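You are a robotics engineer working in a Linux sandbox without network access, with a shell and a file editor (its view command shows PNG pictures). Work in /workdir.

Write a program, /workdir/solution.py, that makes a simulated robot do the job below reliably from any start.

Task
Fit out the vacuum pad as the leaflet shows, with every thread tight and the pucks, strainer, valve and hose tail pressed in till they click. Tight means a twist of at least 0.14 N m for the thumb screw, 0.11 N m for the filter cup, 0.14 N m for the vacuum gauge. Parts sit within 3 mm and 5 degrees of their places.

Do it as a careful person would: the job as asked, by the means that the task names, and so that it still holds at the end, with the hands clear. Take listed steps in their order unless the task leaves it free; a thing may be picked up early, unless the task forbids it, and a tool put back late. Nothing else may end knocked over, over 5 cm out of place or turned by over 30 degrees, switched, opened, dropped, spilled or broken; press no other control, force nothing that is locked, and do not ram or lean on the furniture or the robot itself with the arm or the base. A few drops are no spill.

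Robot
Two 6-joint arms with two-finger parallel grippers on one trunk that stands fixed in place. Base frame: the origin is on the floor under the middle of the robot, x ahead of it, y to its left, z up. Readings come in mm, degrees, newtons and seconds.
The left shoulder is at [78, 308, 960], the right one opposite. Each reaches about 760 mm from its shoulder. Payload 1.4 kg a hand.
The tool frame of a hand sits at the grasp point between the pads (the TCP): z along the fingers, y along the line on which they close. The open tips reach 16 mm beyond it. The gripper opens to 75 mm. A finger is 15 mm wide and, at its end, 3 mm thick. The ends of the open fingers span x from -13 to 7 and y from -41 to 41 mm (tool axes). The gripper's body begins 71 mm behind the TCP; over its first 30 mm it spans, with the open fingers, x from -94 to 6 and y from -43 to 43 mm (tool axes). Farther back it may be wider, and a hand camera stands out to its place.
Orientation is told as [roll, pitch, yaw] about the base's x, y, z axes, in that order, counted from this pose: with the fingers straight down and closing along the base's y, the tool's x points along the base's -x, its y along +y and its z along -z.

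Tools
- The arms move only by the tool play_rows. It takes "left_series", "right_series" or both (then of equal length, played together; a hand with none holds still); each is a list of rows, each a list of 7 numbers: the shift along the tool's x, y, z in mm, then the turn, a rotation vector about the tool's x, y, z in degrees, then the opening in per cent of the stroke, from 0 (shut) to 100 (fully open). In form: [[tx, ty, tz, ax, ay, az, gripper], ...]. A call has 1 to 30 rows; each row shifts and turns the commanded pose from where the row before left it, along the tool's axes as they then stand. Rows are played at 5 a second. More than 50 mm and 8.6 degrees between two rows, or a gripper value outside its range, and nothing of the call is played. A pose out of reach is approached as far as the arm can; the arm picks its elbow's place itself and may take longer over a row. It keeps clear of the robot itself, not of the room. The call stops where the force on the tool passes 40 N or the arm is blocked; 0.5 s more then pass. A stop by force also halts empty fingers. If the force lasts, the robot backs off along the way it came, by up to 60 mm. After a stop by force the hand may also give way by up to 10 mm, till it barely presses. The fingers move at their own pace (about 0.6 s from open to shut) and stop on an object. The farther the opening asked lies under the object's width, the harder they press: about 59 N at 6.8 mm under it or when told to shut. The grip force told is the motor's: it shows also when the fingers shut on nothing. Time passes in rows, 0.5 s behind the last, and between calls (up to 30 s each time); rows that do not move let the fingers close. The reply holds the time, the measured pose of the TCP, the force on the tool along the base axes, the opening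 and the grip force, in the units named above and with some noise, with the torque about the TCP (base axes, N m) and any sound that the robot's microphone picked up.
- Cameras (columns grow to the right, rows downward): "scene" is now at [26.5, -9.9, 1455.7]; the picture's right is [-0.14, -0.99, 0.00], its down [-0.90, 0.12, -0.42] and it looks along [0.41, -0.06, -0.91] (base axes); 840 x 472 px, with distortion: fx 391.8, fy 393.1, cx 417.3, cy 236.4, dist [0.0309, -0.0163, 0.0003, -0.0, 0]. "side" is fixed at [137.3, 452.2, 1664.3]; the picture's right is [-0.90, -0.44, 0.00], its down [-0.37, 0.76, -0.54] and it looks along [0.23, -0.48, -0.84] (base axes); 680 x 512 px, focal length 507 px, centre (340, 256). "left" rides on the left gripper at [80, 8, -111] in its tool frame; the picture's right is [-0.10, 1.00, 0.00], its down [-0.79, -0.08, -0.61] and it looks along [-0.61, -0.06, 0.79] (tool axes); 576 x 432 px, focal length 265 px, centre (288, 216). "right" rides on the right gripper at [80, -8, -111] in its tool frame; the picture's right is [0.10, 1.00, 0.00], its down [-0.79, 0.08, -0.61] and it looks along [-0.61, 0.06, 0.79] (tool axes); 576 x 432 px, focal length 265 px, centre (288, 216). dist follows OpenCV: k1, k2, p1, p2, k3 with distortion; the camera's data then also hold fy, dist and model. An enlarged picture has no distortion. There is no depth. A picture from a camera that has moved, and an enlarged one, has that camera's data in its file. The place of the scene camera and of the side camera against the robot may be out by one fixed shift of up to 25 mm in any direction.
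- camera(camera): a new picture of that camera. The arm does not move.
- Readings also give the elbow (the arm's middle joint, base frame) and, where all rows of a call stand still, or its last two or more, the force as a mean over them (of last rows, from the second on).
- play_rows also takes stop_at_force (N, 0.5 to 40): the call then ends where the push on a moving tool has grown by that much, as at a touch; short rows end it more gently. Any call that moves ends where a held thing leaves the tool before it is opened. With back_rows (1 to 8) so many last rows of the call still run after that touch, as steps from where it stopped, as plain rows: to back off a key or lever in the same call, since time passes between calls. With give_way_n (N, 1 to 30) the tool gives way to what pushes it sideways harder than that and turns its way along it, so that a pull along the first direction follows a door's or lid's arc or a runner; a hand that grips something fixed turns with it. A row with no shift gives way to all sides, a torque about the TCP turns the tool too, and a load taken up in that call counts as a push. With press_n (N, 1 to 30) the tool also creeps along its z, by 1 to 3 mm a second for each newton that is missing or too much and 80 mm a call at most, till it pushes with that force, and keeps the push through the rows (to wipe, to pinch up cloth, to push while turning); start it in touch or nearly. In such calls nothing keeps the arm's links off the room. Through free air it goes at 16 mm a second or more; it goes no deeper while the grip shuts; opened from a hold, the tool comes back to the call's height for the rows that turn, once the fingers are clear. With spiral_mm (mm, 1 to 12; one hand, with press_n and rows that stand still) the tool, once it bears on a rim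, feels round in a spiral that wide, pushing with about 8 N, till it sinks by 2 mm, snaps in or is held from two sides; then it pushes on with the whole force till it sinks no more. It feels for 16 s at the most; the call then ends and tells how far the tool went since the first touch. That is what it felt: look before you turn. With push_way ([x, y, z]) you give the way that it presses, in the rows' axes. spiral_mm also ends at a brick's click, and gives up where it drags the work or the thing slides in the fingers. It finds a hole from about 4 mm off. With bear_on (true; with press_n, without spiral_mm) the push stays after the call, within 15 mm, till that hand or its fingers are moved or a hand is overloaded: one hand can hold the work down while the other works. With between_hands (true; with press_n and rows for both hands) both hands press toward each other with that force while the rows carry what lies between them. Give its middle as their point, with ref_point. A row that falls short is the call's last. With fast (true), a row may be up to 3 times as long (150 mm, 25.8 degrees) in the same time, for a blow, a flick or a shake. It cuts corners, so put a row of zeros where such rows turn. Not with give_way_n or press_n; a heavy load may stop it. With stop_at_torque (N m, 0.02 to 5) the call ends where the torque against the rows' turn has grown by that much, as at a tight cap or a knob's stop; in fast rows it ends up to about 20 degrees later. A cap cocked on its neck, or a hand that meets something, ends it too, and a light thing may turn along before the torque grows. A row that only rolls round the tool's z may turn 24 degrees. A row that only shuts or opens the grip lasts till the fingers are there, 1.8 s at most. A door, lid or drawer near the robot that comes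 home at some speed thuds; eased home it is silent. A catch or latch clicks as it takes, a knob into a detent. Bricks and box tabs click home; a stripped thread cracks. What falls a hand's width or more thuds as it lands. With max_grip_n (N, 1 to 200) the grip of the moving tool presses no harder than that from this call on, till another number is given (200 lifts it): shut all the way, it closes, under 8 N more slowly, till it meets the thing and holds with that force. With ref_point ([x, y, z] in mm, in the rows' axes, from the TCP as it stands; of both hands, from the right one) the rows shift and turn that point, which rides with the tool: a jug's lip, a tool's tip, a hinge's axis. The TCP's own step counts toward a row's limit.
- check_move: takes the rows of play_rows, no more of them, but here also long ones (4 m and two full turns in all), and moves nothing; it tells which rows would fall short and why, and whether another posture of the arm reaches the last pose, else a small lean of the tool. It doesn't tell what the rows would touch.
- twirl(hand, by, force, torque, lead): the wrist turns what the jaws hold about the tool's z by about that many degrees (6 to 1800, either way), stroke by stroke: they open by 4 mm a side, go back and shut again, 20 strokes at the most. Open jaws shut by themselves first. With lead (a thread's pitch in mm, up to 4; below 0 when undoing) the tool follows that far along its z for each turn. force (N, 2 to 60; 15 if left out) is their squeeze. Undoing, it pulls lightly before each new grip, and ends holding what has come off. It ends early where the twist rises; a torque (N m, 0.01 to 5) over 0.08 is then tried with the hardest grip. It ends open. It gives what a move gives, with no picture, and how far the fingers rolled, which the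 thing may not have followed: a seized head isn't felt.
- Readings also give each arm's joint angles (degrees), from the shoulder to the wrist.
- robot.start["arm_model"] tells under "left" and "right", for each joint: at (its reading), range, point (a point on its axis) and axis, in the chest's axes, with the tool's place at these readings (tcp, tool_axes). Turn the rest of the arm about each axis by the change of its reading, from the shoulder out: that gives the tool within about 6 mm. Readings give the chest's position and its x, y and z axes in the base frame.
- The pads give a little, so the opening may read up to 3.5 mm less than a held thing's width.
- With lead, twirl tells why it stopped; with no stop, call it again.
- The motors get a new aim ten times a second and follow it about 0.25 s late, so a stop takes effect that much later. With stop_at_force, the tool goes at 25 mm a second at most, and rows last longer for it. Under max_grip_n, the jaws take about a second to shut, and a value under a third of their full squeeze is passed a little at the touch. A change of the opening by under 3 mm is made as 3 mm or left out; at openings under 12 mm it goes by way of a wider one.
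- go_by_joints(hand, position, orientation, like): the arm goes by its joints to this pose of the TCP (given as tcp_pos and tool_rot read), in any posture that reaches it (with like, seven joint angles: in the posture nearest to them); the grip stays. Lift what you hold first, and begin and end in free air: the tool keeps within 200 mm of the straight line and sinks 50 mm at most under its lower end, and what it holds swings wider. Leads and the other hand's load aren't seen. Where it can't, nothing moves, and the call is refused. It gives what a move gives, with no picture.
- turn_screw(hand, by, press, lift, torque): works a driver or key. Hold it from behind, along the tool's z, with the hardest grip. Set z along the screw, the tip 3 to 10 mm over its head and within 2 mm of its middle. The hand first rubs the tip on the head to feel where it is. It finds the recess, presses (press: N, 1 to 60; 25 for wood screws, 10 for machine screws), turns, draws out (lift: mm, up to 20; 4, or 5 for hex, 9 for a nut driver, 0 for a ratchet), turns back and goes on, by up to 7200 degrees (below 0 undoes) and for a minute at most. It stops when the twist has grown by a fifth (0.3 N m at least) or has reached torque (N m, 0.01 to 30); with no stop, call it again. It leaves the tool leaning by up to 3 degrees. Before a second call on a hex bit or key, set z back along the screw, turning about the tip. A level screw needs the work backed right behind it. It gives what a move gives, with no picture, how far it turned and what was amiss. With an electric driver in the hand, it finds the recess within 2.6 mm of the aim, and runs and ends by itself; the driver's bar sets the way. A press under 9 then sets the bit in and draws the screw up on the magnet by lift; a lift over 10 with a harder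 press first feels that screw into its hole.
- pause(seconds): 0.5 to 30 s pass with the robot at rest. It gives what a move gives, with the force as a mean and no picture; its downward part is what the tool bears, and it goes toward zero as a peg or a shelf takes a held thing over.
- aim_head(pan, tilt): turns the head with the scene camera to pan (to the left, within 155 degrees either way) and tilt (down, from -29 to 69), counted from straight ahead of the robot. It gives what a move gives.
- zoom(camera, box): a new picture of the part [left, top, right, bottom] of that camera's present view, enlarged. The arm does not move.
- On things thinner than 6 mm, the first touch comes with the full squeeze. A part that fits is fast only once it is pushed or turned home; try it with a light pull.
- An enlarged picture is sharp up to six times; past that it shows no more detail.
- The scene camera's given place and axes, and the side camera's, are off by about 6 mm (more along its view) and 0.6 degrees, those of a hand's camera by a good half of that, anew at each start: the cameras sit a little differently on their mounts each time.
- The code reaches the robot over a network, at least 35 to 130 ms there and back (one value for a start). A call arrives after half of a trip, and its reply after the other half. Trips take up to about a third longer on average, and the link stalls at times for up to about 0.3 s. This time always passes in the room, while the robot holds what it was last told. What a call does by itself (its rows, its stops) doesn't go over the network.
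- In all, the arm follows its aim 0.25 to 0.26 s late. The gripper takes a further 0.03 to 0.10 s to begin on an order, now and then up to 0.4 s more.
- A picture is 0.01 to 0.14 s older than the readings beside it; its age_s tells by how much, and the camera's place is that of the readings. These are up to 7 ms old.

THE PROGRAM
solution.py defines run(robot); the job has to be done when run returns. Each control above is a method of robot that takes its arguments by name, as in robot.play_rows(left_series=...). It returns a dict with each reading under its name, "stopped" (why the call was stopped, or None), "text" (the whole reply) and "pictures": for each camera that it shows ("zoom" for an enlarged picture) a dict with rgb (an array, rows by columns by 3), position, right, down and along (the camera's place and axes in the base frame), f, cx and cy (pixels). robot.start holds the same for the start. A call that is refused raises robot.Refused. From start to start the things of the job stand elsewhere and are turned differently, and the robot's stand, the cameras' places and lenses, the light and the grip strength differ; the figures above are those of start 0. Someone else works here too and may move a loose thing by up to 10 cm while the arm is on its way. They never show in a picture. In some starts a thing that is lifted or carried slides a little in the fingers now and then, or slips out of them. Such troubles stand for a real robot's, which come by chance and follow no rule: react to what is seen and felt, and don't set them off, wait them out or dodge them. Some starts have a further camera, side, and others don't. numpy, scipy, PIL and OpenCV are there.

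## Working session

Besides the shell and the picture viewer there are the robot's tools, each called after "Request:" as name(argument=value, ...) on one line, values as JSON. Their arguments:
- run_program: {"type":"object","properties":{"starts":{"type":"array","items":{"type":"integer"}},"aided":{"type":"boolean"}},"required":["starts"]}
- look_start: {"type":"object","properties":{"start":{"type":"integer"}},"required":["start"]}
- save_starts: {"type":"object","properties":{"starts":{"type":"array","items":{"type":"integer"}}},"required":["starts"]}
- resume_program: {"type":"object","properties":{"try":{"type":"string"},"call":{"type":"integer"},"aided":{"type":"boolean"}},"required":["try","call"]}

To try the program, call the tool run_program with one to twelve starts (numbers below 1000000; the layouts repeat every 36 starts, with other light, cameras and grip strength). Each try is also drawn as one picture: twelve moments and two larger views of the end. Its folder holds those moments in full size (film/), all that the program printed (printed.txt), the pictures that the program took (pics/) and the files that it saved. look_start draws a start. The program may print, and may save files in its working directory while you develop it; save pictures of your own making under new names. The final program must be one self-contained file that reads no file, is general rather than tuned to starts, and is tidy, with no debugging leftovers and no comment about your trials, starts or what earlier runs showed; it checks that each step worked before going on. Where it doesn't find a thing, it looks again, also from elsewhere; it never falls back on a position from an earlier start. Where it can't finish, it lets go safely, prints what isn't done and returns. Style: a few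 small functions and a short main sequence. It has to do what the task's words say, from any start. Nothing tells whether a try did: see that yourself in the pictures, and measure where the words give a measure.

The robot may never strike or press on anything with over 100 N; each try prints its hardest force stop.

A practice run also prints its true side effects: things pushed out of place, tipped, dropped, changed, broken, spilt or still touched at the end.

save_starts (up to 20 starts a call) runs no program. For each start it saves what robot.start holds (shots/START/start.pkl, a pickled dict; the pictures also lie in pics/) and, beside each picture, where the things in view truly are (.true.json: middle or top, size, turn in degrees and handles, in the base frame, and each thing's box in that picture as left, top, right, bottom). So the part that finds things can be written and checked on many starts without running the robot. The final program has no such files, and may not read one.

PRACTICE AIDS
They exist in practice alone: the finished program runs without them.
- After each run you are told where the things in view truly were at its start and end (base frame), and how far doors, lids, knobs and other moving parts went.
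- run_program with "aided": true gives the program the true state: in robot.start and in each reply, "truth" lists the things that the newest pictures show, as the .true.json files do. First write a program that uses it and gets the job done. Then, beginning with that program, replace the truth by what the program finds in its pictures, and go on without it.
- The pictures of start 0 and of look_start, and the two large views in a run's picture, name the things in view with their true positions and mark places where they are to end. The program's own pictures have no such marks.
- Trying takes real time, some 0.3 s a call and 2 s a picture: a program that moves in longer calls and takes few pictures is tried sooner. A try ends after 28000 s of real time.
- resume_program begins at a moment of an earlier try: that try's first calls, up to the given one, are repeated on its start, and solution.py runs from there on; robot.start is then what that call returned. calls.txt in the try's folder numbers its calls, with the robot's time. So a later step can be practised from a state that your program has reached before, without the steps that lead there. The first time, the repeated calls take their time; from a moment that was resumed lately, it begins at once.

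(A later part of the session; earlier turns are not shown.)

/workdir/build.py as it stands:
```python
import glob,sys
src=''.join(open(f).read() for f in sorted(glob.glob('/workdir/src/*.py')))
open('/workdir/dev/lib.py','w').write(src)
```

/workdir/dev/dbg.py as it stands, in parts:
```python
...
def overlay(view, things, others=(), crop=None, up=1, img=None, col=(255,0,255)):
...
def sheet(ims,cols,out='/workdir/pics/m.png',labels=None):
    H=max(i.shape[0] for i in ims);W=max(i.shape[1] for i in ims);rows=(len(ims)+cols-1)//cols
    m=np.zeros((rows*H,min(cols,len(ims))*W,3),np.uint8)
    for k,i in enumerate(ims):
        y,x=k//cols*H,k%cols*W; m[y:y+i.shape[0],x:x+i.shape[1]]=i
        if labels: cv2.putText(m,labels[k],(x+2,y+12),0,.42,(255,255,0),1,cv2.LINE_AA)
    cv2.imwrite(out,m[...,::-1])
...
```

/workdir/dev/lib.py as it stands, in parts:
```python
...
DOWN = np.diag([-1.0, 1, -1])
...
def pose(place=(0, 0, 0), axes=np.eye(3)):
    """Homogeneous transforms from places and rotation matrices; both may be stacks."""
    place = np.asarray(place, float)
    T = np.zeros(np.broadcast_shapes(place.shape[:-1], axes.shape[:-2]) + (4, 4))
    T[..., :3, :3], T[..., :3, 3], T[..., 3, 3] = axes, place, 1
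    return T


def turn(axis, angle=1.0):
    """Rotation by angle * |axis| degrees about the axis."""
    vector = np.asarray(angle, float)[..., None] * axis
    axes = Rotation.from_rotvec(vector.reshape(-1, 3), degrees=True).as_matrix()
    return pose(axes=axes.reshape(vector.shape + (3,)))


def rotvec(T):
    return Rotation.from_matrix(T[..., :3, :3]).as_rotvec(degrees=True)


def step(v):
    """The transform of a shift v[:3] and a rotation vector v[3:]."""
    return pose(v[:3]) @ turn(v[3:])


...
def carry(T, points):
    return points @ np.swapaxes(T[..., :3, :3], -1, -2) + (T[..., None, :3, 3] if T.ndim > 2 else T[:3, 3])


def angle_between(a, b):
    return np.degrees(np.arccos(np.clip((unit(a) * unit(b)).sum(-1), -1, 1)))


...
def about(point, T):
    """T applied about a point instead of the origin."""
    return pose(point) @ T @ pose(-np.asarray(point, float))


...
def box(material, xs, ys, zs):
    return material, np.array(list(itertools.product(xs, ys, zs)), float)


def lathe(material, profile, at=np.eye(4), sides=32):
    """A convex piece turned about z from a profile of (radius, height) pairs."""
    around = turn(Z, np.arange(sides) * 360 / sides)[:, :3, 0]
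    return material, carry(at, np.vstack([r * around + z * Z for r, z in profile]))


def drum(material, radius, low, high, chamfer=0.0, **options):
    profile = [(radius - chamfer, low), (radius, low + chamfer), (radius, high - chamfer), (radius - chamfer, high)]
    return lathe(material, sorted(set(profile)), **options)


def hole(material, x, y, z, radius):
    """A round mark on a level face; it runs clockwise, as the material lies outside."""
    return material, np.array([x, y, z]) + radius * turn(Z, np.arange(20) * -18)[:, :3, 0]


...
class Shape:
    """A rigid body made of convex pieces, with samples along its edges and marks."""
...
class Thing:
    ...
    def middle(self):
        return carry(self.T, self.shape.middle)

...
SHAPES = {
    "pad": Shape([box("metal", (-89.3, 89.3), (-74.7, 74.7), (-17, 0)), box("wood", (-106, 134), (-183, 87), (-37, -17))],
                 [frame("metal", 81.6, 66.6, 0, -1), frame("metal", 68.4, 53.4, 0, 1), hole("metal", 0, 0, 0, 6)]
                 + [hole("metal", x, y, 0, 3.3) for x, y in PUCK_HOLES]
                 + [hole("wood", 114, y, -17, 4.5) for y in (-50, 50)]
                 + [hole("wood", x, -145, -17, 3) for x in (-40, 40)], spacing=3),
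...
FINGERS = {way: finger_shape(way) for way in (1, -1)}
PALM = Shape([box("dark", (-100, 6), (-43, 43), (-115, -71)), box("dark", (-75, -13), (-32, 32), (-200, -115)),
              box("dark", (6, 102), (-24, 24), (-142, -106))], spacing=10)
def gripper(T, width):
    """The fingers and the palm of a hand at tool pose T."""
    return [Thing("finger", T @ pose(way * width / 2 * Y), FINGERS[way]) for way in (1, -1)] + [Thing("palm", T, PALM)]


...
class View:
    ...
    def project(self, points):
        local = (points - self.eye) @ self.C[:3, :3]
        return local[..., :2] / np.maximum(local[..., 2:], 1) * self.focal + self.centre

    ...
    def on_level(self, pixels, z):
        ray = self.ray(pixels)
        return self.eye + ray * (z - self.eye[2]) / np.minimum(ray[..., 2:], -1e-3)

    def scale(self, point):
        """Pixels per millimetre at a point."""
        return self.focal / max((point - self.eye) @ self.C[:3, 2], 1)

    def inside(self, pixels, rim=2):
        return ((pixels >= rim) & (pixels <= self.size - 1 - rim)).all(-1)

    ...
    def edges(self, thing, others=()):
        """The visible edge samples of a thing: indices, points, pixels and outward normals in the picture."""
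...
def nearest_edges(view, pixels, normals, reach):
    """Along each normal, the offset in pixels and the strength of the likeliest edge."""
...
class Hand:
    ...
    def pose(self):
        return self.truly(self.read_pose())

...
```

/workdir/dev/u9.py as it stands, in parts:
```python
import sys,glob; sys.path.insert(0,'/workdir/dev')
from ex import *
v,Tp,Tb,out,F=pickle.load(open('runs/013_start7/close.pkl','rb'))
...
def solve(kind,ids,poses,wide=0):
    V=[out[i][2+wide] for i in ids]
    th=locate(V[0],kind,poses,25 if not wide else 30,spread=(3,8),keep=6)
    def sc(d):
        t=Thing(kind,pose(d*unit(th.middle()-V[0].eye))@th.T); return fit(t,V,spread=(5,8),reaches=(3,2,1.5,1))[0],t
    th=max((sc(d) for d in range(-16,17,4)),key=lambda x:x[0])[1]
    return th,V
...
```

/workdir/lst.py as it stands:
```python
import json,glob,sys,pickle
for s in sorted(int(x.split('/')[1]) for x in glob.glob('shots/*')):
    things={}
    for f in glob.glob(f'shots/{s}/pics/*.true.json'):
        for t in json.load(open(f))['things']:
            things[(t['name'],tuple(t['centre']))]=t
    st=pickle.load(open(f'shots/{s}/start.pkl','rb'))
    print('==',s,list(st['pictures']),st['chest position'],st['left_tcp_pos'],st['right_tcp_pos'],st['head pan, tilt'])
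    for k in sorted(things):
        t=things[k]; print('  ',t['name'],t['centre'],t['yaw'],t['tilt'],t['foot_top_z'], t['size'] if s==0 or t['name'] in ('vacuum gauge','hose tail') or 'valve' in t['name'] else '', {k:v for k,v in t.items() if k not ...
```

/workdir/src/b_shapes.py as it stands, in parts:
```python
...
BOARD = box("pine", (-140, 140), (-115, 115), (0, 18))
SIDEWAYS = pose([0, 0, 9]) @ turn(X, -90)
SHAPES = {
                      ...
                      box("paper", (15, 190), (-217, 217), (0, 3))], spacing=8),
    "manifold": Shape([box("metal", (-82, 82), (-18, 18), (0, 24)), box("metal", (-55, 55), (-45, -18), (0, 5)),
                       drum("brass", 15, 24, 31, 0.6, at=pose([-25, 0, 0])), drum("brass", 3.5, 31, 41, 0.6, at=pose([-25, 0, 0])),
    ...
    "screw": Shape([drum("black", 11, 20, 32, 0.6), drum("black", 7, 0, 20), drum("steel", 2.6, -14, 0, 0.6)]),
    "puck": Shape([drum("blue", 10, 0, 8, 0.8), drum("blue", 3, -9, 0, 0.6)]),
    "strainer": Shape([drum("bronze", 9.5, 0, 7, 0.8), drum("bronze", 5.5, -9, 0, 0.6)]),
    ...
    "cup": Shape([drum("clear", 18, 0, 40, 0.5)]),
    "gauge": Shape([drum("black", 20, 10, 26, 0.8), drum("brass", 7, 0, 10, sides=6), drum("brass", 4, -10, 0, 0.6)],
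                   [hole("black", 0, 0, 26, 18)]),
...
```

View /workdir/pics/m.png

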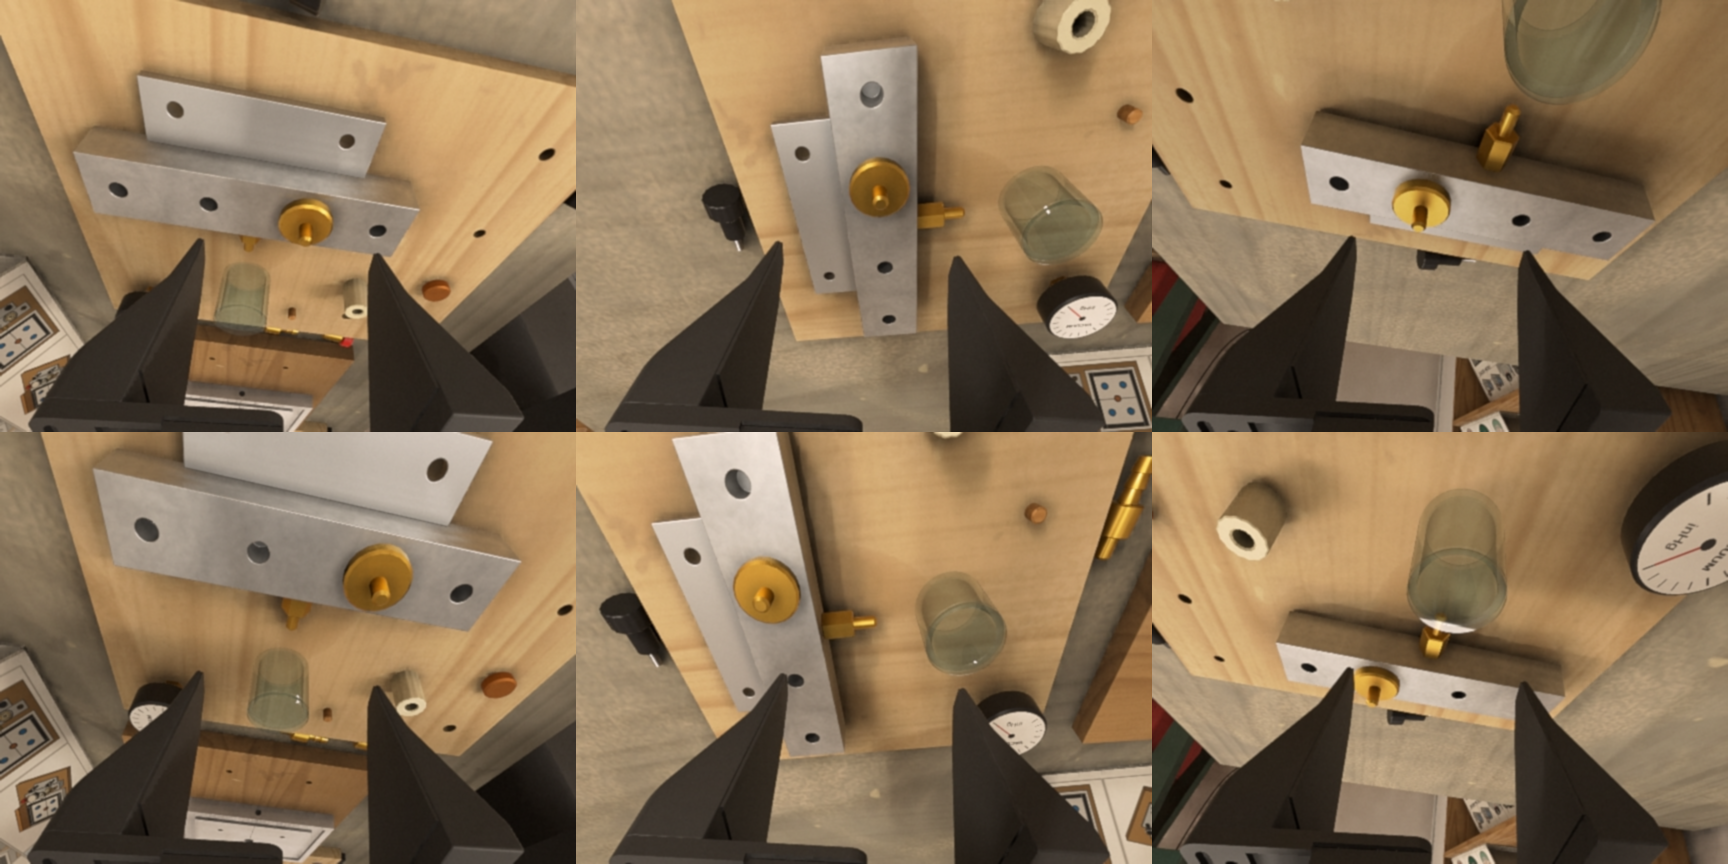

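```bash
cd /workdir; cat > dev/dims.py <<'E'
import sys; sys.path.insert(0,'/workdir/dev')
from ex import *
from scipy.spatial import cKDTree
def dimfit(build,P,T,V,fixed=(),reaches=(2,1.5,1,.7,.5,.4),others=(),camsd=(0.8,.25)):
    """P dict of params. per-view camera corrections with prior."""
    keys=[k for k in P if k not in fixed]; P=dict(P); C0=[v.C.copy() for v in V]; cam=np.zeros((len(V),6))
    def setcam(i,c): 
        v=V[i]; mid=carry(T,sh.middle); v.C=about(mid,step(c))@C0[i]; v.eye=v.C[:3,3]
    for reach in reaches:
        sh=build(**P); th=Thing('x',T,sh); targ=[]
        for i,v in enumerate(V):
            setcam(i,cam[i]); _,pts,px,n,L=v.edges(th,others[i] if others else ()); ok=v.inside(px); px,n,L=px[ok],n[ok],L[ok]
            s=v.scale(th.middle()); off,st=nearest_edges(v,px,n,max(1.5,reach*s)); targ.append((px+n*off[:,None],n,np.clip(st/.08,0,1)*np.sqrt(L),s))
        def res(th,idx=None):
            r=[]
            for i,v in enumerate(V):
                t,n,w,s=targ[i]; _,_,px,nn,_=v.edges(th)
                j=cKDTree(np.hstack([px,nn*s*3])).query(np.hstack([t-n*offs[i][:,None],n*s*3]))[1]
                r.append(((t-px[j])*nn[j]).sum(1)/s)
            return np.concatenate(r)
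        offs=[]
        for i,v in enumerate(V):
            t,n,w,s=targ[i]; _,_,px,nn,_=v.edges(th,others[i] if others else ()); ok=v.inside(px); offs.append(((t-px[ok])*n).sum(1))
        r0=res(th); J=[]
        for k in keys: J.append((res(Thing('x',T,build(**{**P,k:P[k]+.05})))-r0)/.05)
        for e in np.eye(6): J.append((res(Thing('x',T@step(e*.05),sh))-r0)/.05)
        for i in range(len(V)):
            for e in np.eye(6):
                setcam(i,cam[i]+e*.03); J.append((res(th)-r0)/.03); setcam(i,cam[i])
        J=np.clip(np.array(J).T,-3,3); w0=np.concatenate([t[2] for t in targ]); n=len(keys)
        pr=np.concatenate([np.full(n,1/3.),np.full(6,1/5.),np.tile(1/np.repeat(camsd,3),len(V))]); x0=np.concatenate([np.zeros(n+6),cam.ravel()]); d=np.zeros(len(pr))
        for _ in range(8):
            w=w0/(1+((r0+J@d)/(reach/3))**2)/.6; A=J*w[:,None]; H=A.T@A+np.diag(pr**2); d=-np.linalg.solve(H,A.T@(w*r0)+pr**2*x0)
        for k,x in zip(keys,d): P[k]+=x
        T=T@step(d[n:n+6]); cam+=d[n+6:].reshape(-1,6)
    sd=np.sqrt(np.diag(inv(H)))
    print({k:(round(float(P[k]),2),round(float(s),2)) for k,s in zip(keys,sd)},'med',np.median(abs(r0)))
    sh=build(**P)
    for i in range(len(V)): setcam(i,cam[i])
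    return Thing('x',T,sh),P
E
cat > dev/v2.py <<'E'
import sys; sys.path.insert(0,'/workdir/dev')
from u9 import *
from dims import *
z0=Tp[2,3]-37
def man(L=82,W=17,H=26,FL=50,FW=47,FH=4,bx=-26,br=14,bh=31,sr=3.5,sh=41,nz=9,hr=8,hy=35,tr=3,ty=47,h1=-66,h2=22,h3=66,r1=4.5,r2=4,r3=4.5,fx=40,fy=-35,fr=3.5,nx=0):
    S=pose([nx,0,nz])@turn(X,-90)
    return Shape([box("metal", (-L, L), (-W, W), (0, H)), box("metal", (-FL, FL), (-FW, -W), (0, FH)),
        drum("brass", br, H, bh, 0.6, at=pose([bx, 0, 0])), drum("brass", sr, bh, sh, 0.6, at=pose([bx, 0, 0])),
        drum("brass", hr, W, hy, at=S@turn(Z,ROT), sides=6), drum("brass", tr, hy, ty, 0.6, at=S)],
        [hole("metal", x, 0, H, r) for x,r in ((h1,r1),(h2,r2),(h3,r3))] + [hole("metal", x, fy, FH, fr) for x in (-fx, fx)],spacing=1.2)
ROT=30
import inspect
P={k:float(p.default) for k,p in inspect.signature(man).parameters.items()}
SHAPES['manifold']=man(**P)
p=v.on_level(v.project(out[3][1]),z0+18+31)
th,V=solve('manifold',(4,3,5,9,10,11),pose(p)@turn(Z,np.arange(0,360,3))@pose([26,0,-31]),1)
print(th.T[:3,3]-[0,0,z0],rotvec(th.T))
V+=[out[i][2] for i in (3,4,5,9,10,11)]
O=[gripper(out[i][4],75)[:2] for i in (4,3,5,9,10,11,3,4,5,9,10,11)]
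th,P=dimfit(man,P,th.T,V,fixed=('L',),others=O,reaches=(3,3,2,1.5,1,.7,.5))
print(th.T[:3,3]-[0,0,z0],rotvec(th.T))
sheet([overlay(a,[th]) for a in (V[0],V[1],V[2],V[6],V[10],V[11])],3)
E
time OMP_NUM_THREADS=1 python3 dev/v2.py
```

```text
[ 456.2  -404.42   16.98] [-4.79 -0.06  0.06]
{'W': (17.83, 0.02), 'H': (23.7, 0.07), 'FL': (54.85, 0.06), 'FW': (47.96, 0.05), 'FH': (5.83, 0.07), 'bx': (-27.98, 0.06), 'br': (14.1, 0.03), 'bh': (29.33, 0.1), 'sr': (3.49, 0.05), 'sh': (40.5, 0.15), 'nz': (8.19, 0.15), 'hr': (6.69, 0.07), 'hy': (33.98, 0.1), 'tr': (2.09, 0.07), 'ty': (46.03, 0.21), 'h1': (-67.24, 0.07), 'h2': (22.1, 0.09), 'h3': (66.17, 0.13), 'r1': (4.74, 0.04), 'r2': (4.66, 0.05), 'r3': (4.59, 0.08), 'fx': (40.11, 0.07), 'fy': (-36.21, 0.07), 'fr': (3.85, 0.05), 'nx': (-0.97, 0.09)} med 0.08365500370788705
[ 456.28 -401.79   20.08] [-0.46 -0.16 -0.2 ]
real	0m41.820s
user	0m41.521s
sys	0m0.284s
```

View /workdir/pics/m.png

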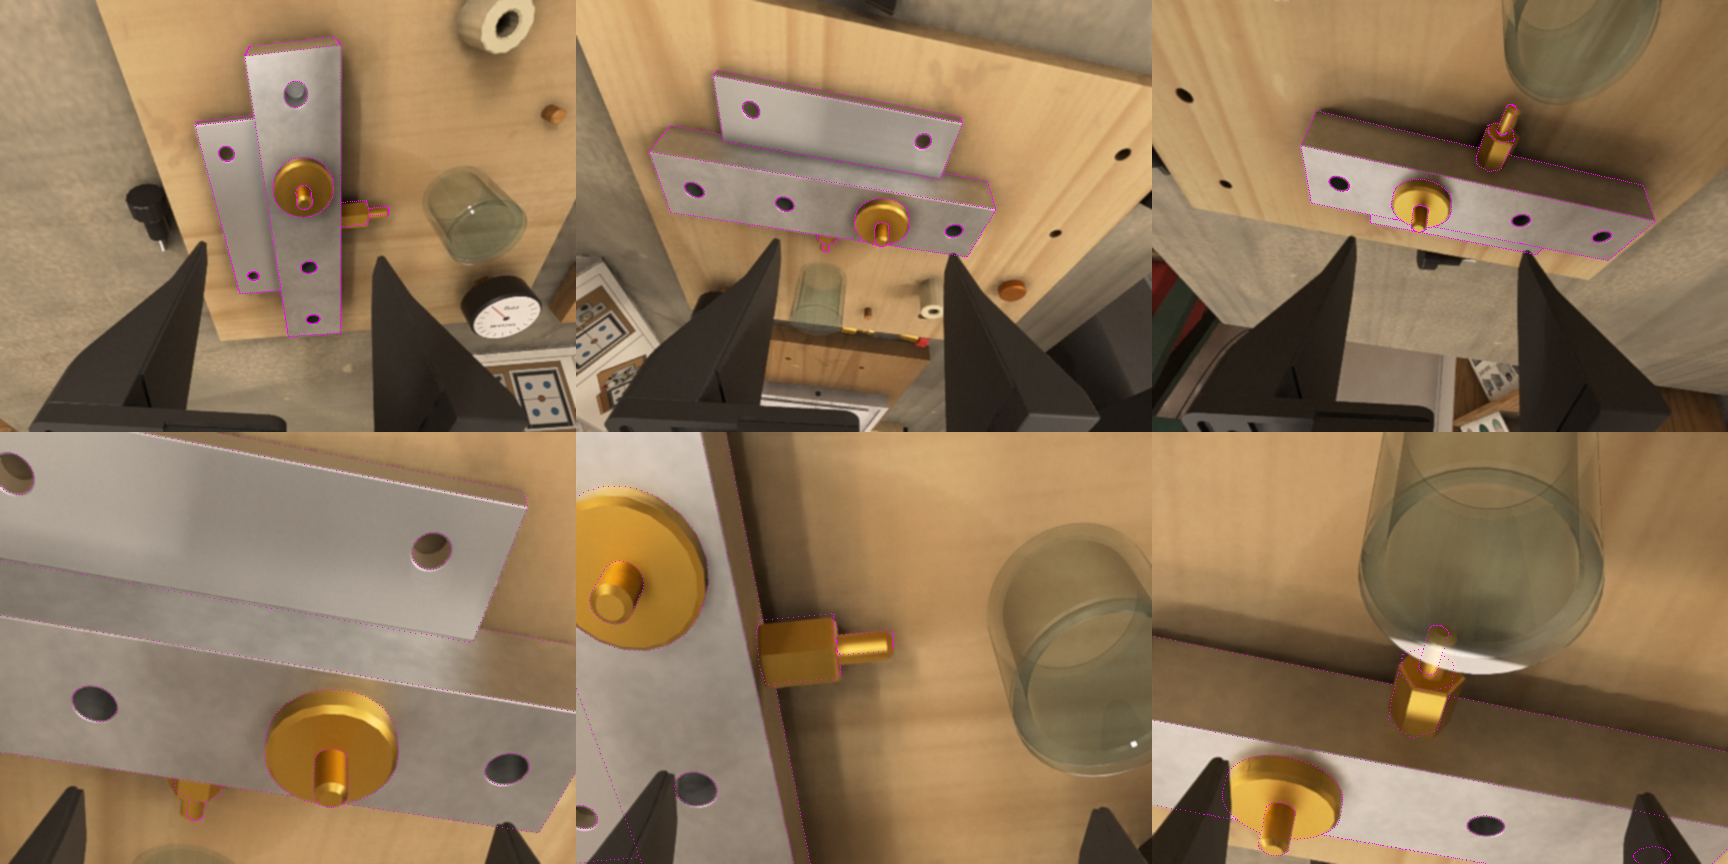

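```bash
cd /workdir; cat > dev/v1.py <<'E'
import sys; sys.path.insert(0,'/workdir/dev')
from u9 import *
ims=[np.clip(out[i][2].rgb,0,255).astype(np.uint8) for i in (21,22,23,12,13,14)]
sheet(ims,3)
print([i.shape for i in ims])
E
OMP_NUM_THREADS=1 python3 dev/v1.py
```

```text
[(432, 576, 3), (432, 576, 3), (432, 576, 3), (432, 576, 3), (432, 576, 3), (432, 576, 3)]
```

View /workdir/pics/m.png

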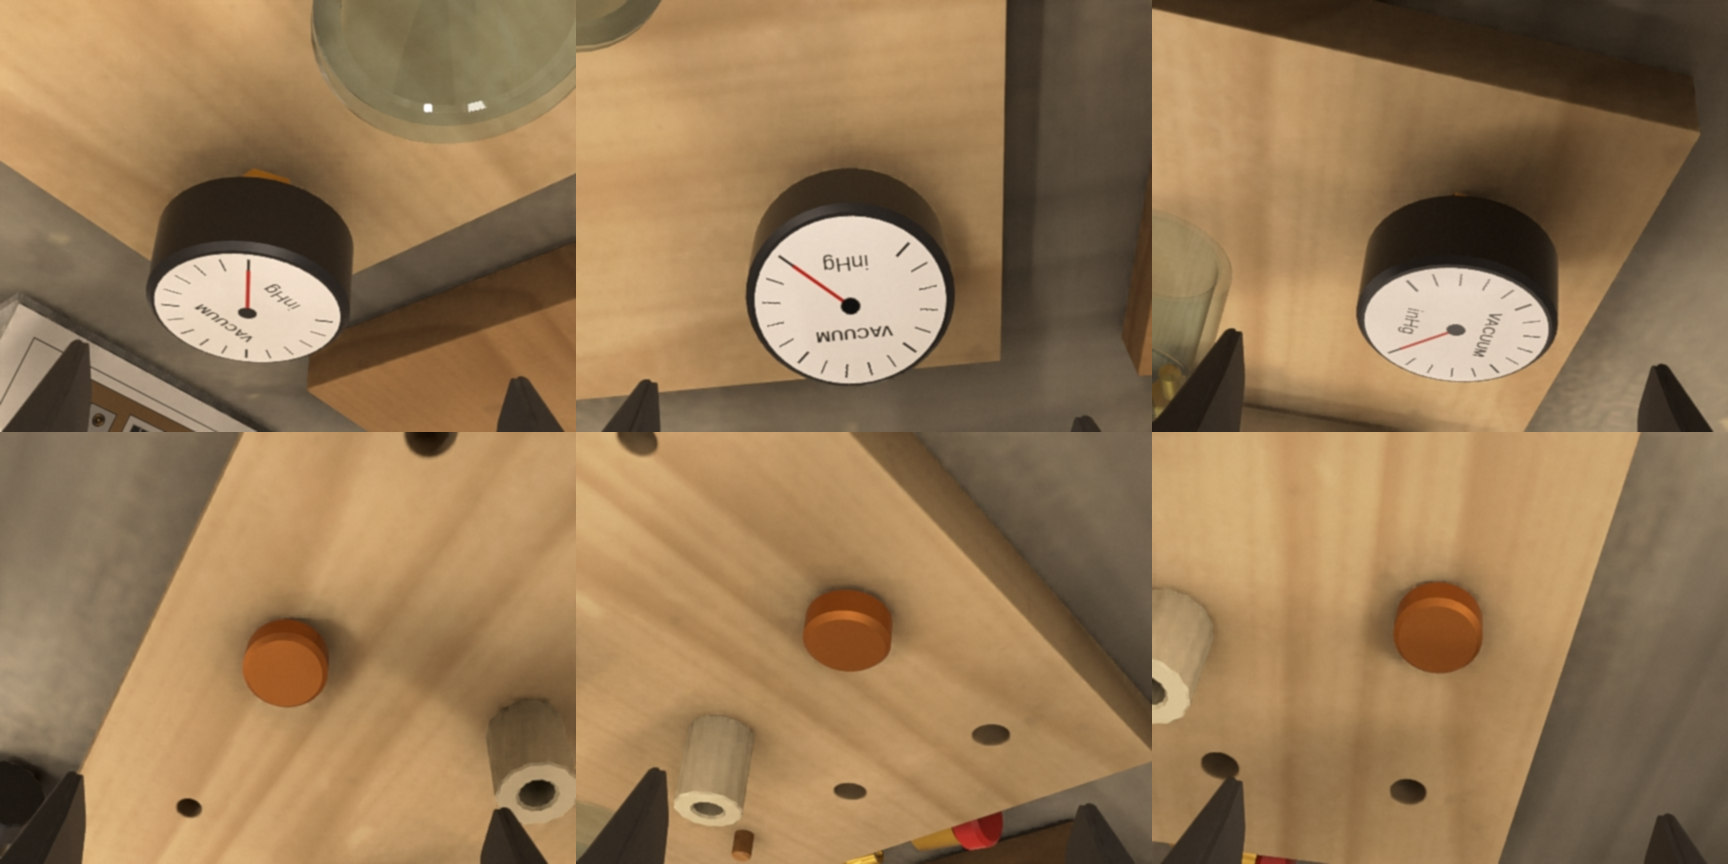

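```bash
cd /workdir; cat > dev/v3.py <<'E'
import sys,inspect; sys.path.insert(0,'/workdir/dev')
from u9 import *
from dims import *
z0=Tp[2,3]-37+2
def gauge(R=21,lo=10,hi=30,ch=1.5):
    return Shape([drum("black", R, lo, hi, ch,sides=48)],[hole('black',0,0,hi,R-ch)],spacing=1)
def strainer(R=9.5,hi=7,ch=1.2):
    return Shape([lathe("bronze", [(R,0),(R,hi-ch),(R-ch,hi)],sides=48)],[hole('bronze',0,0,hi,R-ch)],spacing=.6)
def cup(R=18,hi=40,ch=1):
    return Shape([lathe("clear", [(R,0),(R,hi-ch),(R-ch,hi)],sides=48)],spacing=1)
def valve(R=10,lo=18,hi=27,ch=1,r=8,s=4,sl=-11):
    return Shape([drum("red", R, lo, hi, ch), drum("brass", r, 0, lo, 0.6), drum("brass", s, sl, 0, 0.6)],spacing=.7)
def hose(r=7.5,lo=14,hi=33,R=4.3,s=4,sl=-12):
    return Shape([drum("brass", R, lo, hi, .6), drum("brass", r, 0, lo, 0.8), drum("brass", s, sl, 0, 0.6)],spacing=.7)
def screw(R=11,lo=20,hi=32,r=6.5,s=2.5,sl=-14):
    return Shape([drum("black", R, lo, hi, .8), drum("black", r, 0, lo), drum("steel", s, sl, 0, 0.6)],spacing=.7)
ims=[]
for f,ids,z,lying,fixed in ((gauge,(22,21,23),38,0,('lo',)),(strainer,(12,13,14),22,0,()),(cup,(24,25,26),38,0,()),(valve,(0,1,2),8,1,()),(hose,(6,8,7),7,1,()),(screw,(16,15,17),8,1,())):
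    P={k:float(p.default) for k,p in inspect.signature(f).parameters.items()}; SHAPES['x']=f(**P)
    p=v.on_level(v.project(out[ids[0]][1]),z0+z)
    A=(turn(Z,np.arange(0,360,10))[:,None]@turn(Y,[78,90,100])).reshape(-1,4,4) if lying else turn(Z,[0,1,2])
    th,V=solve('x',ids,pose(p)@A@pose(-SHAPES['x'].middle))
    O=[gripper(out[i][4],75)[:2] for i in ids]
    th,P=dimfit(f,P,th.T,V,fixed=fixed,others=O,reaches=(3,2,1.5,1,.7,.5))
    print(f.__name__,th.T[:3,3]-[0,0,z0],angle_between(th.T[:3,2],Z))
    ims+=[overlay(a,[th],crop=(th.middle(),th.shape.radius+2),up=270) for a in V]
sheet(ims,6)
E
time OMP_NUM_THREADS=1 python3 dev/v3.py
```

```text
{'R': (21.12, 0.11), 'hi': (29.02, 0.15), 'ch': (1.92, 0.09)} med 0.05011191845217593
gauge [ 527.48 -279.7    20.18] 0.46646561430835576
{'R': (9.56, 0.14), 'hi': (5.65, 0.31), 'ch': (-0.01, 0.16)} med 0.0423757846677571
strainer [ 315.81 -335.93   18.76] 0.5445731312705813
{'R': (18.02, 0.12), 'hi': (38.35, 0.29), 'ch': (0.04, 0.13)} med 0.0867178736905348
cup [ 455.97 -316.26   18.67] 0.5459629443430373
{'R': (10.06, 0.15), 'lo': (17.58, 0.26), 'hi': (28.16, 0.28), 'ch': (1.69, 0.29), 'r': (8.0, 0.11), 's': (3.95, 0.17), 'sl': (-10.33, 0.36)} med 0.06779611275333175
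valve [ 374.96 -236.27    6.22] 84.13300944814782
{'r': (7.48, 0.14), 'lo': (13.32, 0.29), 'hi': (31.16, 0.39), 'R': (3.58, 0.14), 's': (2.39, 0.15), 'sl': (-12.79, 0.5)} med 0.17090874042436294
hose [ 431.1  -233.75    5.53] 81.18248802213527
{'R': (10.87, 0.11), 'lo': (19.63, 0.26), 'hi': (32.04, 0.25), 'r': (6.34, 0.08), 's': (2.46, 0.13), 'sl': (-14.26, 0.41)} med 0.07407834005846972
screw [ 469.35 -496.8     6.71] 77.95510172707158
real	0m9.151s
user	0m8.948s
sys	0m0.200s
```

View /workdir/pics/m.png

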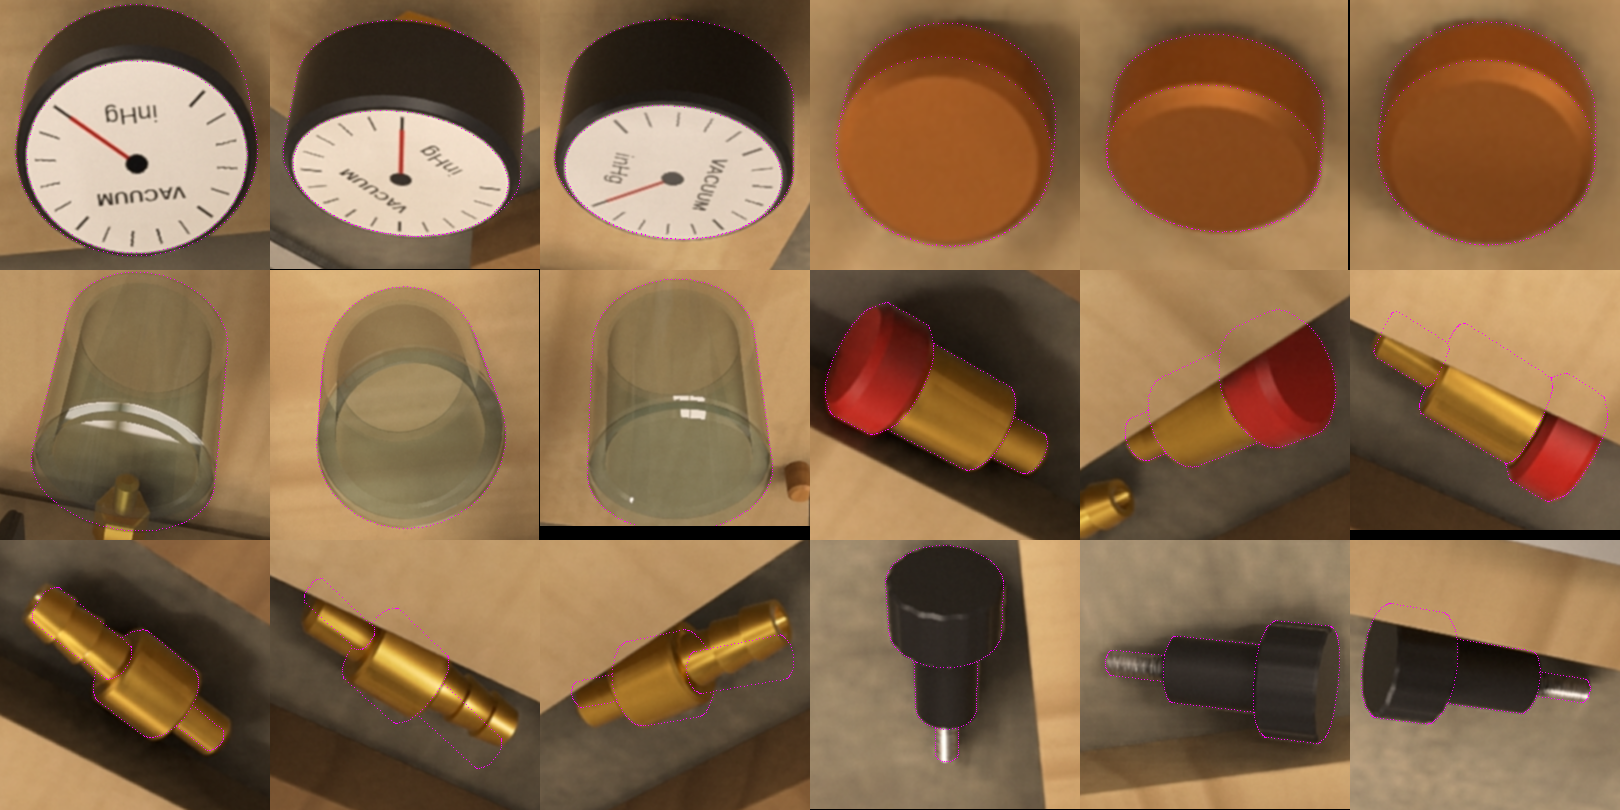

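```bash
cd /workdir; python3 - <<'E'
import re
s=open('src/b_shapes.py').read()
a=s.index('    "manifold": Shape'); b=s.index('    "puck": Shape')
s=s[:a]+'''    "manifold": Shape([box("metal", (-82, 82), (-18, 18), (0, 24)), box("metal", (-55, 55), (-48, -18), (0, 6)),
                       drum("brass", 14, 24, 30, 0.8, at=pose(-28 * X)), drum("brass", 3.5, 30, 41, 0.8, at=pose(-28 * X)),
                       drum("brass", 7, 18, 34, at=SIDEWAYS, sides=6), drum("brass", 2.5, 34, 46, 0.6, at=SIDEWAYS)],
                      [hole("metal", x, 0, 24, 4.6) for x in (-67, 22, 66.5)] + [hole("metal", x, -36, 6, 3.8) for x in (-40, 40)],
                      spacing=2.5),
    "screw": Shape([drum("black", 11, 20, 32, 0.8), drum("black", 6.5, 0, 20), drum("steel", 2.5, -14, 0, 0.6)]),
'''+s[b:]
a=s.index('    "gauge": Shape'); b=s.index('}\n\nFINGER')
s=s[:a]+'''    "gauge": Shape([drum("black", 21, 11, 30, 1.8), drum("brass", 7, 0, 11, sides=6), drum("brass", 4, -11, 0, 0.6)],
                   [hole("black", 0, 0, 30, 19.2)]),
    "hose tail": Shape([drum("brass", 7.5, 0, 14, 0.8), drum("brass", 4.2, 14, 32.5, 0.8), drum("brass", 4, -11, 0, 0.6)]),
    "valve": Shape([drum("red", 10, 18, 28, 1.2), drum("brass", 8, 0, 18, 0.6), drum("brass", 4, -11, 0, 0.6)]),
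'''+s[b:]
s=s.replace('SIDEWAYS = pose([0, 0, 9]) @ turn(X, -90)','SIDEWAYS = pose([0, 0, 8.5]) @ turn(X, -90)')
open('src/b_shapes.py','w').write(s)
E
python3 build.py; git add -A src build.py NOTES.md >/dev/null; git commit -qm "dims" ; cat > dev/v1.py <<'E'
import sys; sys.path.insert(0,'/workdir/dev')
from u9 import *
print([f[2] for f in F])
ims=[]
for a,T,w in F:
    a.rgb=a.rgb**.6*9
    ims.append(overlay(a,gripper(T,w)[:2],up=1.5))
sheet(ims,2)
st=pickle.load(open('shots/8/start.pkl','rb')); print(st.keys()); print(st['text'][:1500])
E
OMP_NUM_THREADS=1 python3 dev/v1.py
```

```text
[74.9, 40.0, 20.0, 0.0]
dict_keys(['stopped', 'text', 'time', 'left_tcp_pos', 'left_tool_rot', 'left_ft_force', 'left_ft_torque', 'left_grip_width', 'left_grasp_force', 'left_joint angles', 'left_elbow', 'right_tcp_pos', 'right_tool_rot', 'right_ft_force', 'right_ft_torque', 'right_grip_width', 'right_grasp_force', 'right_joint angles', 'right_elbow', 'chest position', 'chest axes', 'head pan, tilt', 'pictures', 'arm_model'])
time: 0.0
left_tcp_pos: [312.7, 115.9, 967.1]
left_tool_rot: [-0.5, -0.3, -0.3]
left_ft_force: [0.8, 0.0, -1.4]
left_ft_torque: [0.0, -0.03, -0.03]
left_grip_width: 75.0
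left_grasp_force: 0.2
left_joint angles: [31.7, 16.5, 0.0, 88.5, 74.5, 89.7, 31.4]
left_elbow: [141.2, 250.0, 1213.0]
right_tcp_pos: [300.7, -142.8, 1007.8]
right_tool_rot: [0.4, 0.0, 0.1]
right_ft_force: [-0.1, -0.6, 0.0]
right_ft_torque: [-0.01, 0.0, 0.01]
right_grip_width: 75.0
right_grasp_force: 0.1
right_joint angles: [28.7, 11.7, 0.0, 85.3, 82.8, 89.6, 28.6]
right_elbow: [125.1, -265.0, 1217.8]
chest position: [0.0, 0.0, 960.0]
chest axes: [[1.0, -0.0004, 0.0], [0.0004, 1.0, 0.0], [0.0, 0.0, 1.0]]
head pan, tilt: [-4.6, 58.8]bash: git: command not found
bash: git: command not found
```

View /workdir/pics/m.png

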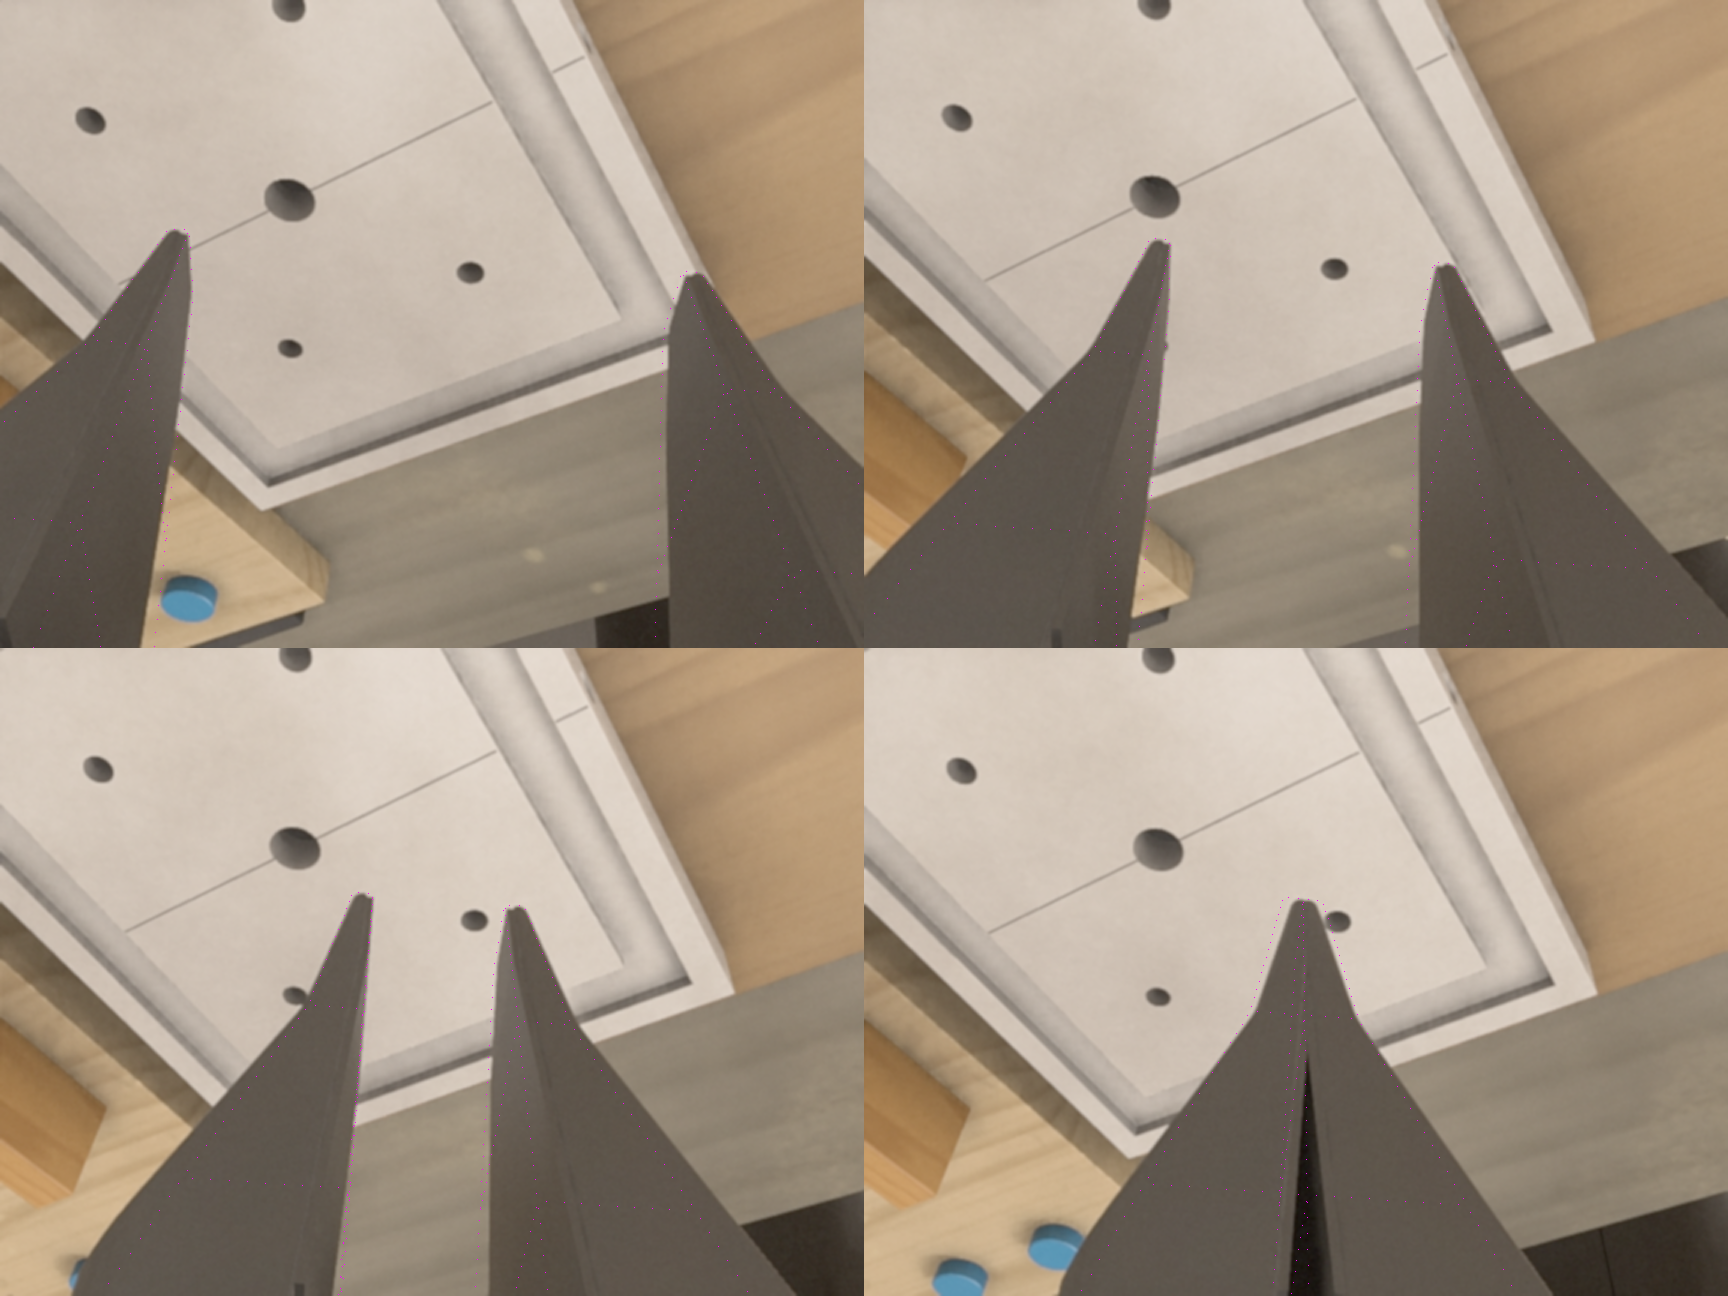

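```bash
cd /workdir; python3 lst.py > dev/truth.txt; awk '/^== 8 /,/^== 9 /' dev/truth.txt; echo; grep "vacuum pad" dev/truth.txt | awk '{print $3,$4,$6}' | tr '\n' ';'; echo; grep -E "strip" dev/truth.txt | awk '{print $8}' | sort -n | uniq -c | tr '\n' ';'; echo; for k in "puck" "fence" "manifold" "cup" "cartridge" "strainer" "screw"; do echo -n "$k: "; grep "$k" dev/truth.txt | sed 's/.*\] \([-0-9.]*\) \([-0-9.]*\) \[.*/\2/' | awk '{printf "%d\n",$1+.5}' | sort -n | uniq -c | awk '{printf "%s x%s; ",$2,$1}'; echo; done
```

```text
== 8 ['scene', 'right', 'left', 'side'] [0.0, 0.0, 960.0] [312.7, 115.9, 967.1] [300.7, -142.8, 1007.8] [-4.6, 58.8]
   bronze strainer [320.0, -345.0, 758.0] -90.0 0 [750.0, 766.0]  
   filter cartridge [382.0, -326.0, 770.0] -160.0 0 [758.0, 782.0]  
   filter cup [428.0, -261.0, 778.0] 77.0 0 [758.0, 798.0]  
   long seal strip [429.0, 278.0, 764.0] -91.0 0 [758.0, 771.0]  
   long seal strip [460.0, 236.0, 764.0] -90.0 0 [758.0, 771.0]  
   manifold block [509.0, -434.0, 778.0] -122.0 0 [758.0, 799.0]  
   short seal strip [460.0, 148.0, 764.0] -90.0 0 [758.0, 771.0]  
   short seal strip [460.0, 192.0, 764.0] -90.0 0 [758.0, 771.0]  
   support puck [253.0, 189.0, 748.0] 16.0 180 [740.0, 757.0]  
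   support puck [276.0, 77.0, 750.0] 90.0 90 [736.0, 764.0]  
   support puck [351.0, 319.0, 748.0] -167.0 0 [740.0, 757.0]  
   support puck [398.0, 368.0, 748.0] -178.0 0 [740.0, 757.0]  
   thumb screw [320.0, -455.0, 767.0] -90.0 0 [744.0, 790.0]  
   thumb screw [320.0, -400.0, 767.0] -90.0 0 [744.0, 790.0]  
   vacuum pad [430.0, -90.0, 758.0] -90.0 0 [740.0, 777.0]  
   wooden fence [460.0, 100.0, 770.0] 0.0 0 [746.0, 794.0]  
== 9 ['scene', 'right', 'left', 'side'] [0.0, 0.1, 960.1] [251.3, 104.4, 1020.8] [309.9, -119.8, 966.8] [-2.3, 60.8]

[489.0, -85.0, -89.0;[530.0, 110.0, -90.0;[471.0, -39.0, -87.0;[530.0, -40.0, -90.0;[430.0, -90.0, -90.0;[430.0, 10.0, -90.0;[521.0, -84.0, -89.0;[461.0, -81.0, -92.0;[430.0, -90.0, -90.0;[380.0, -40.0, -90.0;[553.0, -81.0, 176.0;[485.0, -3.0, -90.0;[430.0, -40.0, -90.0;[406.0, -88.0, -85.0;[480.0, -40.0, -90.0;[480.0, -40.0, -90.0;[517.0, 14.0, -91.0;[430.0, -40.0, -90.0;[457.0, -97.0, -93.0;[480.0, -40.0, -90.0;[423.0, -31.0, -88.0;[430.0, -90.0, -90.0;[422.0, -48.0, -92.0;[427.0, -40.0, -88.0;
     89 0;      1 16;      1 18;      1 34;      3 90;      1 180;
puck: 0 x71; 3 x1; 4 x3; 51 x8; 90 x3; 180 x10; 
fence: 0 x24; 
manifold: 0 x18; 10 x1; 12 x2; 13 x1; 16 x1; 18 x1; 
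cup: 0 x23; 90 x1; 
cartridge: 0 x21; 90 x3; 
strainer: 0 x20; 64 x2; 180 x2; 
screw: 0 x24; 77 x3; 78 x21; 
```

```bash
cd /workdir; cat > src/f_plan.py <<'E'
# ---------------------------------------------------------------- clearance and grasps

class Relief:
    """The height of the things over every square millimetre, also grown sideways by some margins."""

    CORNER, SIZE, MARGINS = np.array([0, -800]), np.array([1000, 1600]), (0, 1, 2, 4, 7)

    def __init__(self, things, table):
        height = np.full(self.SIZE, table, np.float32)
        height[:165] = 905  # the robot's stand
        for thing in things:
            for (_, corners), planes in zip(thing.shape.pieces, thing.shape.planes):
                corners = carry(thing.T, corners)[:, :2] - self.CORNER
                (x0, y0), (x1, y1) = np.clip([corners.min(0), corners.max(0) + 1], 0, self.SIZE).astype(int)
                planes = planes @ inv(thing.T)
                cells = np.mgrid[x0:x1, y0:y1].transpose(1, 2, 0) + self.CORNER
                rising = planes[:, 2] > -1e-3
                levels = -(cells @ planes[:, :2].T + planes[:, 3]) / np.where(rising, planes[:, 2].clip(1e-3), planes[:, 2])
                top, bottom = levels[..., rising].min(-1), levels[..., ~rising].max(-1)
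                height[x0:x1, y0:y1] = np.maximum(height[x0:x1, y0:y1], np.where(top > bottom, top, 0))
        discs = [cv2.getStructuringElement(cv2.MORPH_ELLIPSE, (2 * r + 1,) * 2) for r in self.MARGINS]
        self.heights = np.stack([cv2.dilate(height, disc) for disc in discs], -1)

    def under(self, points):
        cells = np.clip(np.rint(points[..., :2]).astype(int) - self.CORNER, 0, self.SIZE - 1)
        return self.heights[cells[..., 0], cells[..., 1]]

    def room(self, poses, points):
        """For each pose, how many of the margins its points keep; 0 is a collision."""
        kept = []
        for chunk in np.array_split(poses, len(poses) // 500 + 1):
            placed = carry(chunk, points)
            kept.append((placed[..., 2:] > self.under(placed)).all(1).sum(1))
        return np.concatenate(kept)


def skin(corners, spacing):
    """Points spread over the surface of a convex piece."""
    points = []
    for triangle in corners[ConvexHull(corners).simplices]:
        n = int(norm(triangle - np.roll(triangle, 1, 0), axis=1).max() / spacing) + 1
        points += [np.array([i, j, n - i - j]) / n @ triangle for i in range(n + 1) for j in range(n + 1 - i)]
    points = np.vstack([corners, points])
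    return points[np.unique(np.rint(points / spacing * 1.3), axis=0, return_index=True)[1]]


FINGER_SKIN = np.vstack([skin(corners + [0, 0, extra], spacing)
                         for (_, corners), spacing, extra in zip(FINGERS[1].pieces, (6, 16, 30, 40), (0.7, 2, 5, 5))])
PALM_SKIN = np.vstack([skin(corners + 6 * np.sign(corners - corners.mean(0)), 36) for _, corners in PALM.pieces])


def hand_skin(*widths):
    return np.vstack([PALM_SKIN] + [(FINGER_SKIN + width / 2 * Y) * [1, way, 1] for width in widths for way in (1, -1)])
E
python3 build.py; cat > dev/v1.py <<'E'
import sys; sys.path.insert(0,'/workdir/dev')
from ex import *
print(len(FINGER_SKIN),len(PALM_SKIN))
t=time.time(); r=Relief([Thing('pad',pose([400,0,777])),Thing('leaflet',pose([600,0,740])),Thing('manifold',pose([400,-109,760]))],740); print(time.time()-t)
T=pose(np.random.rand(2000,3)*100+[400,0,790],DOWN); t=time.time(); print(np.bincount(r.room(T,hand_skin(20,30)))); print(time.time()-t)
print(FINGER_SKIN[FINGER_SKIN[:,2]>10])
E
OMP_NUM_THREADS=1 python3 dev/v1.py
```

```text
137 140
0.09204268455505371
[  65    2    3    3    4 1923]
0.09545326232910156
[[-9.71  0.   12.7 ]
 [-9.71  2.57 12.7 ]
 [-4.    0.   12.03]
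 [-6.    0.   16.7 ]
 [-6.25  3.5  13.2 ]
 [-6.    3.   16.7 ]
 [ 2.    0.   12.03]
 [ 2.    0.   16.7 ]
 [-1.75  3.5  13.2 ]
 [-2.    3.   16.7 ]
 [ 6.    0.   12.03]
 [ 6.    0.   16.7 ]
 [ 6.    2.4  11.1 ]
 [ 6.    3.5  13.2 ]
 [ 6.    3.   16.7 ]]
```

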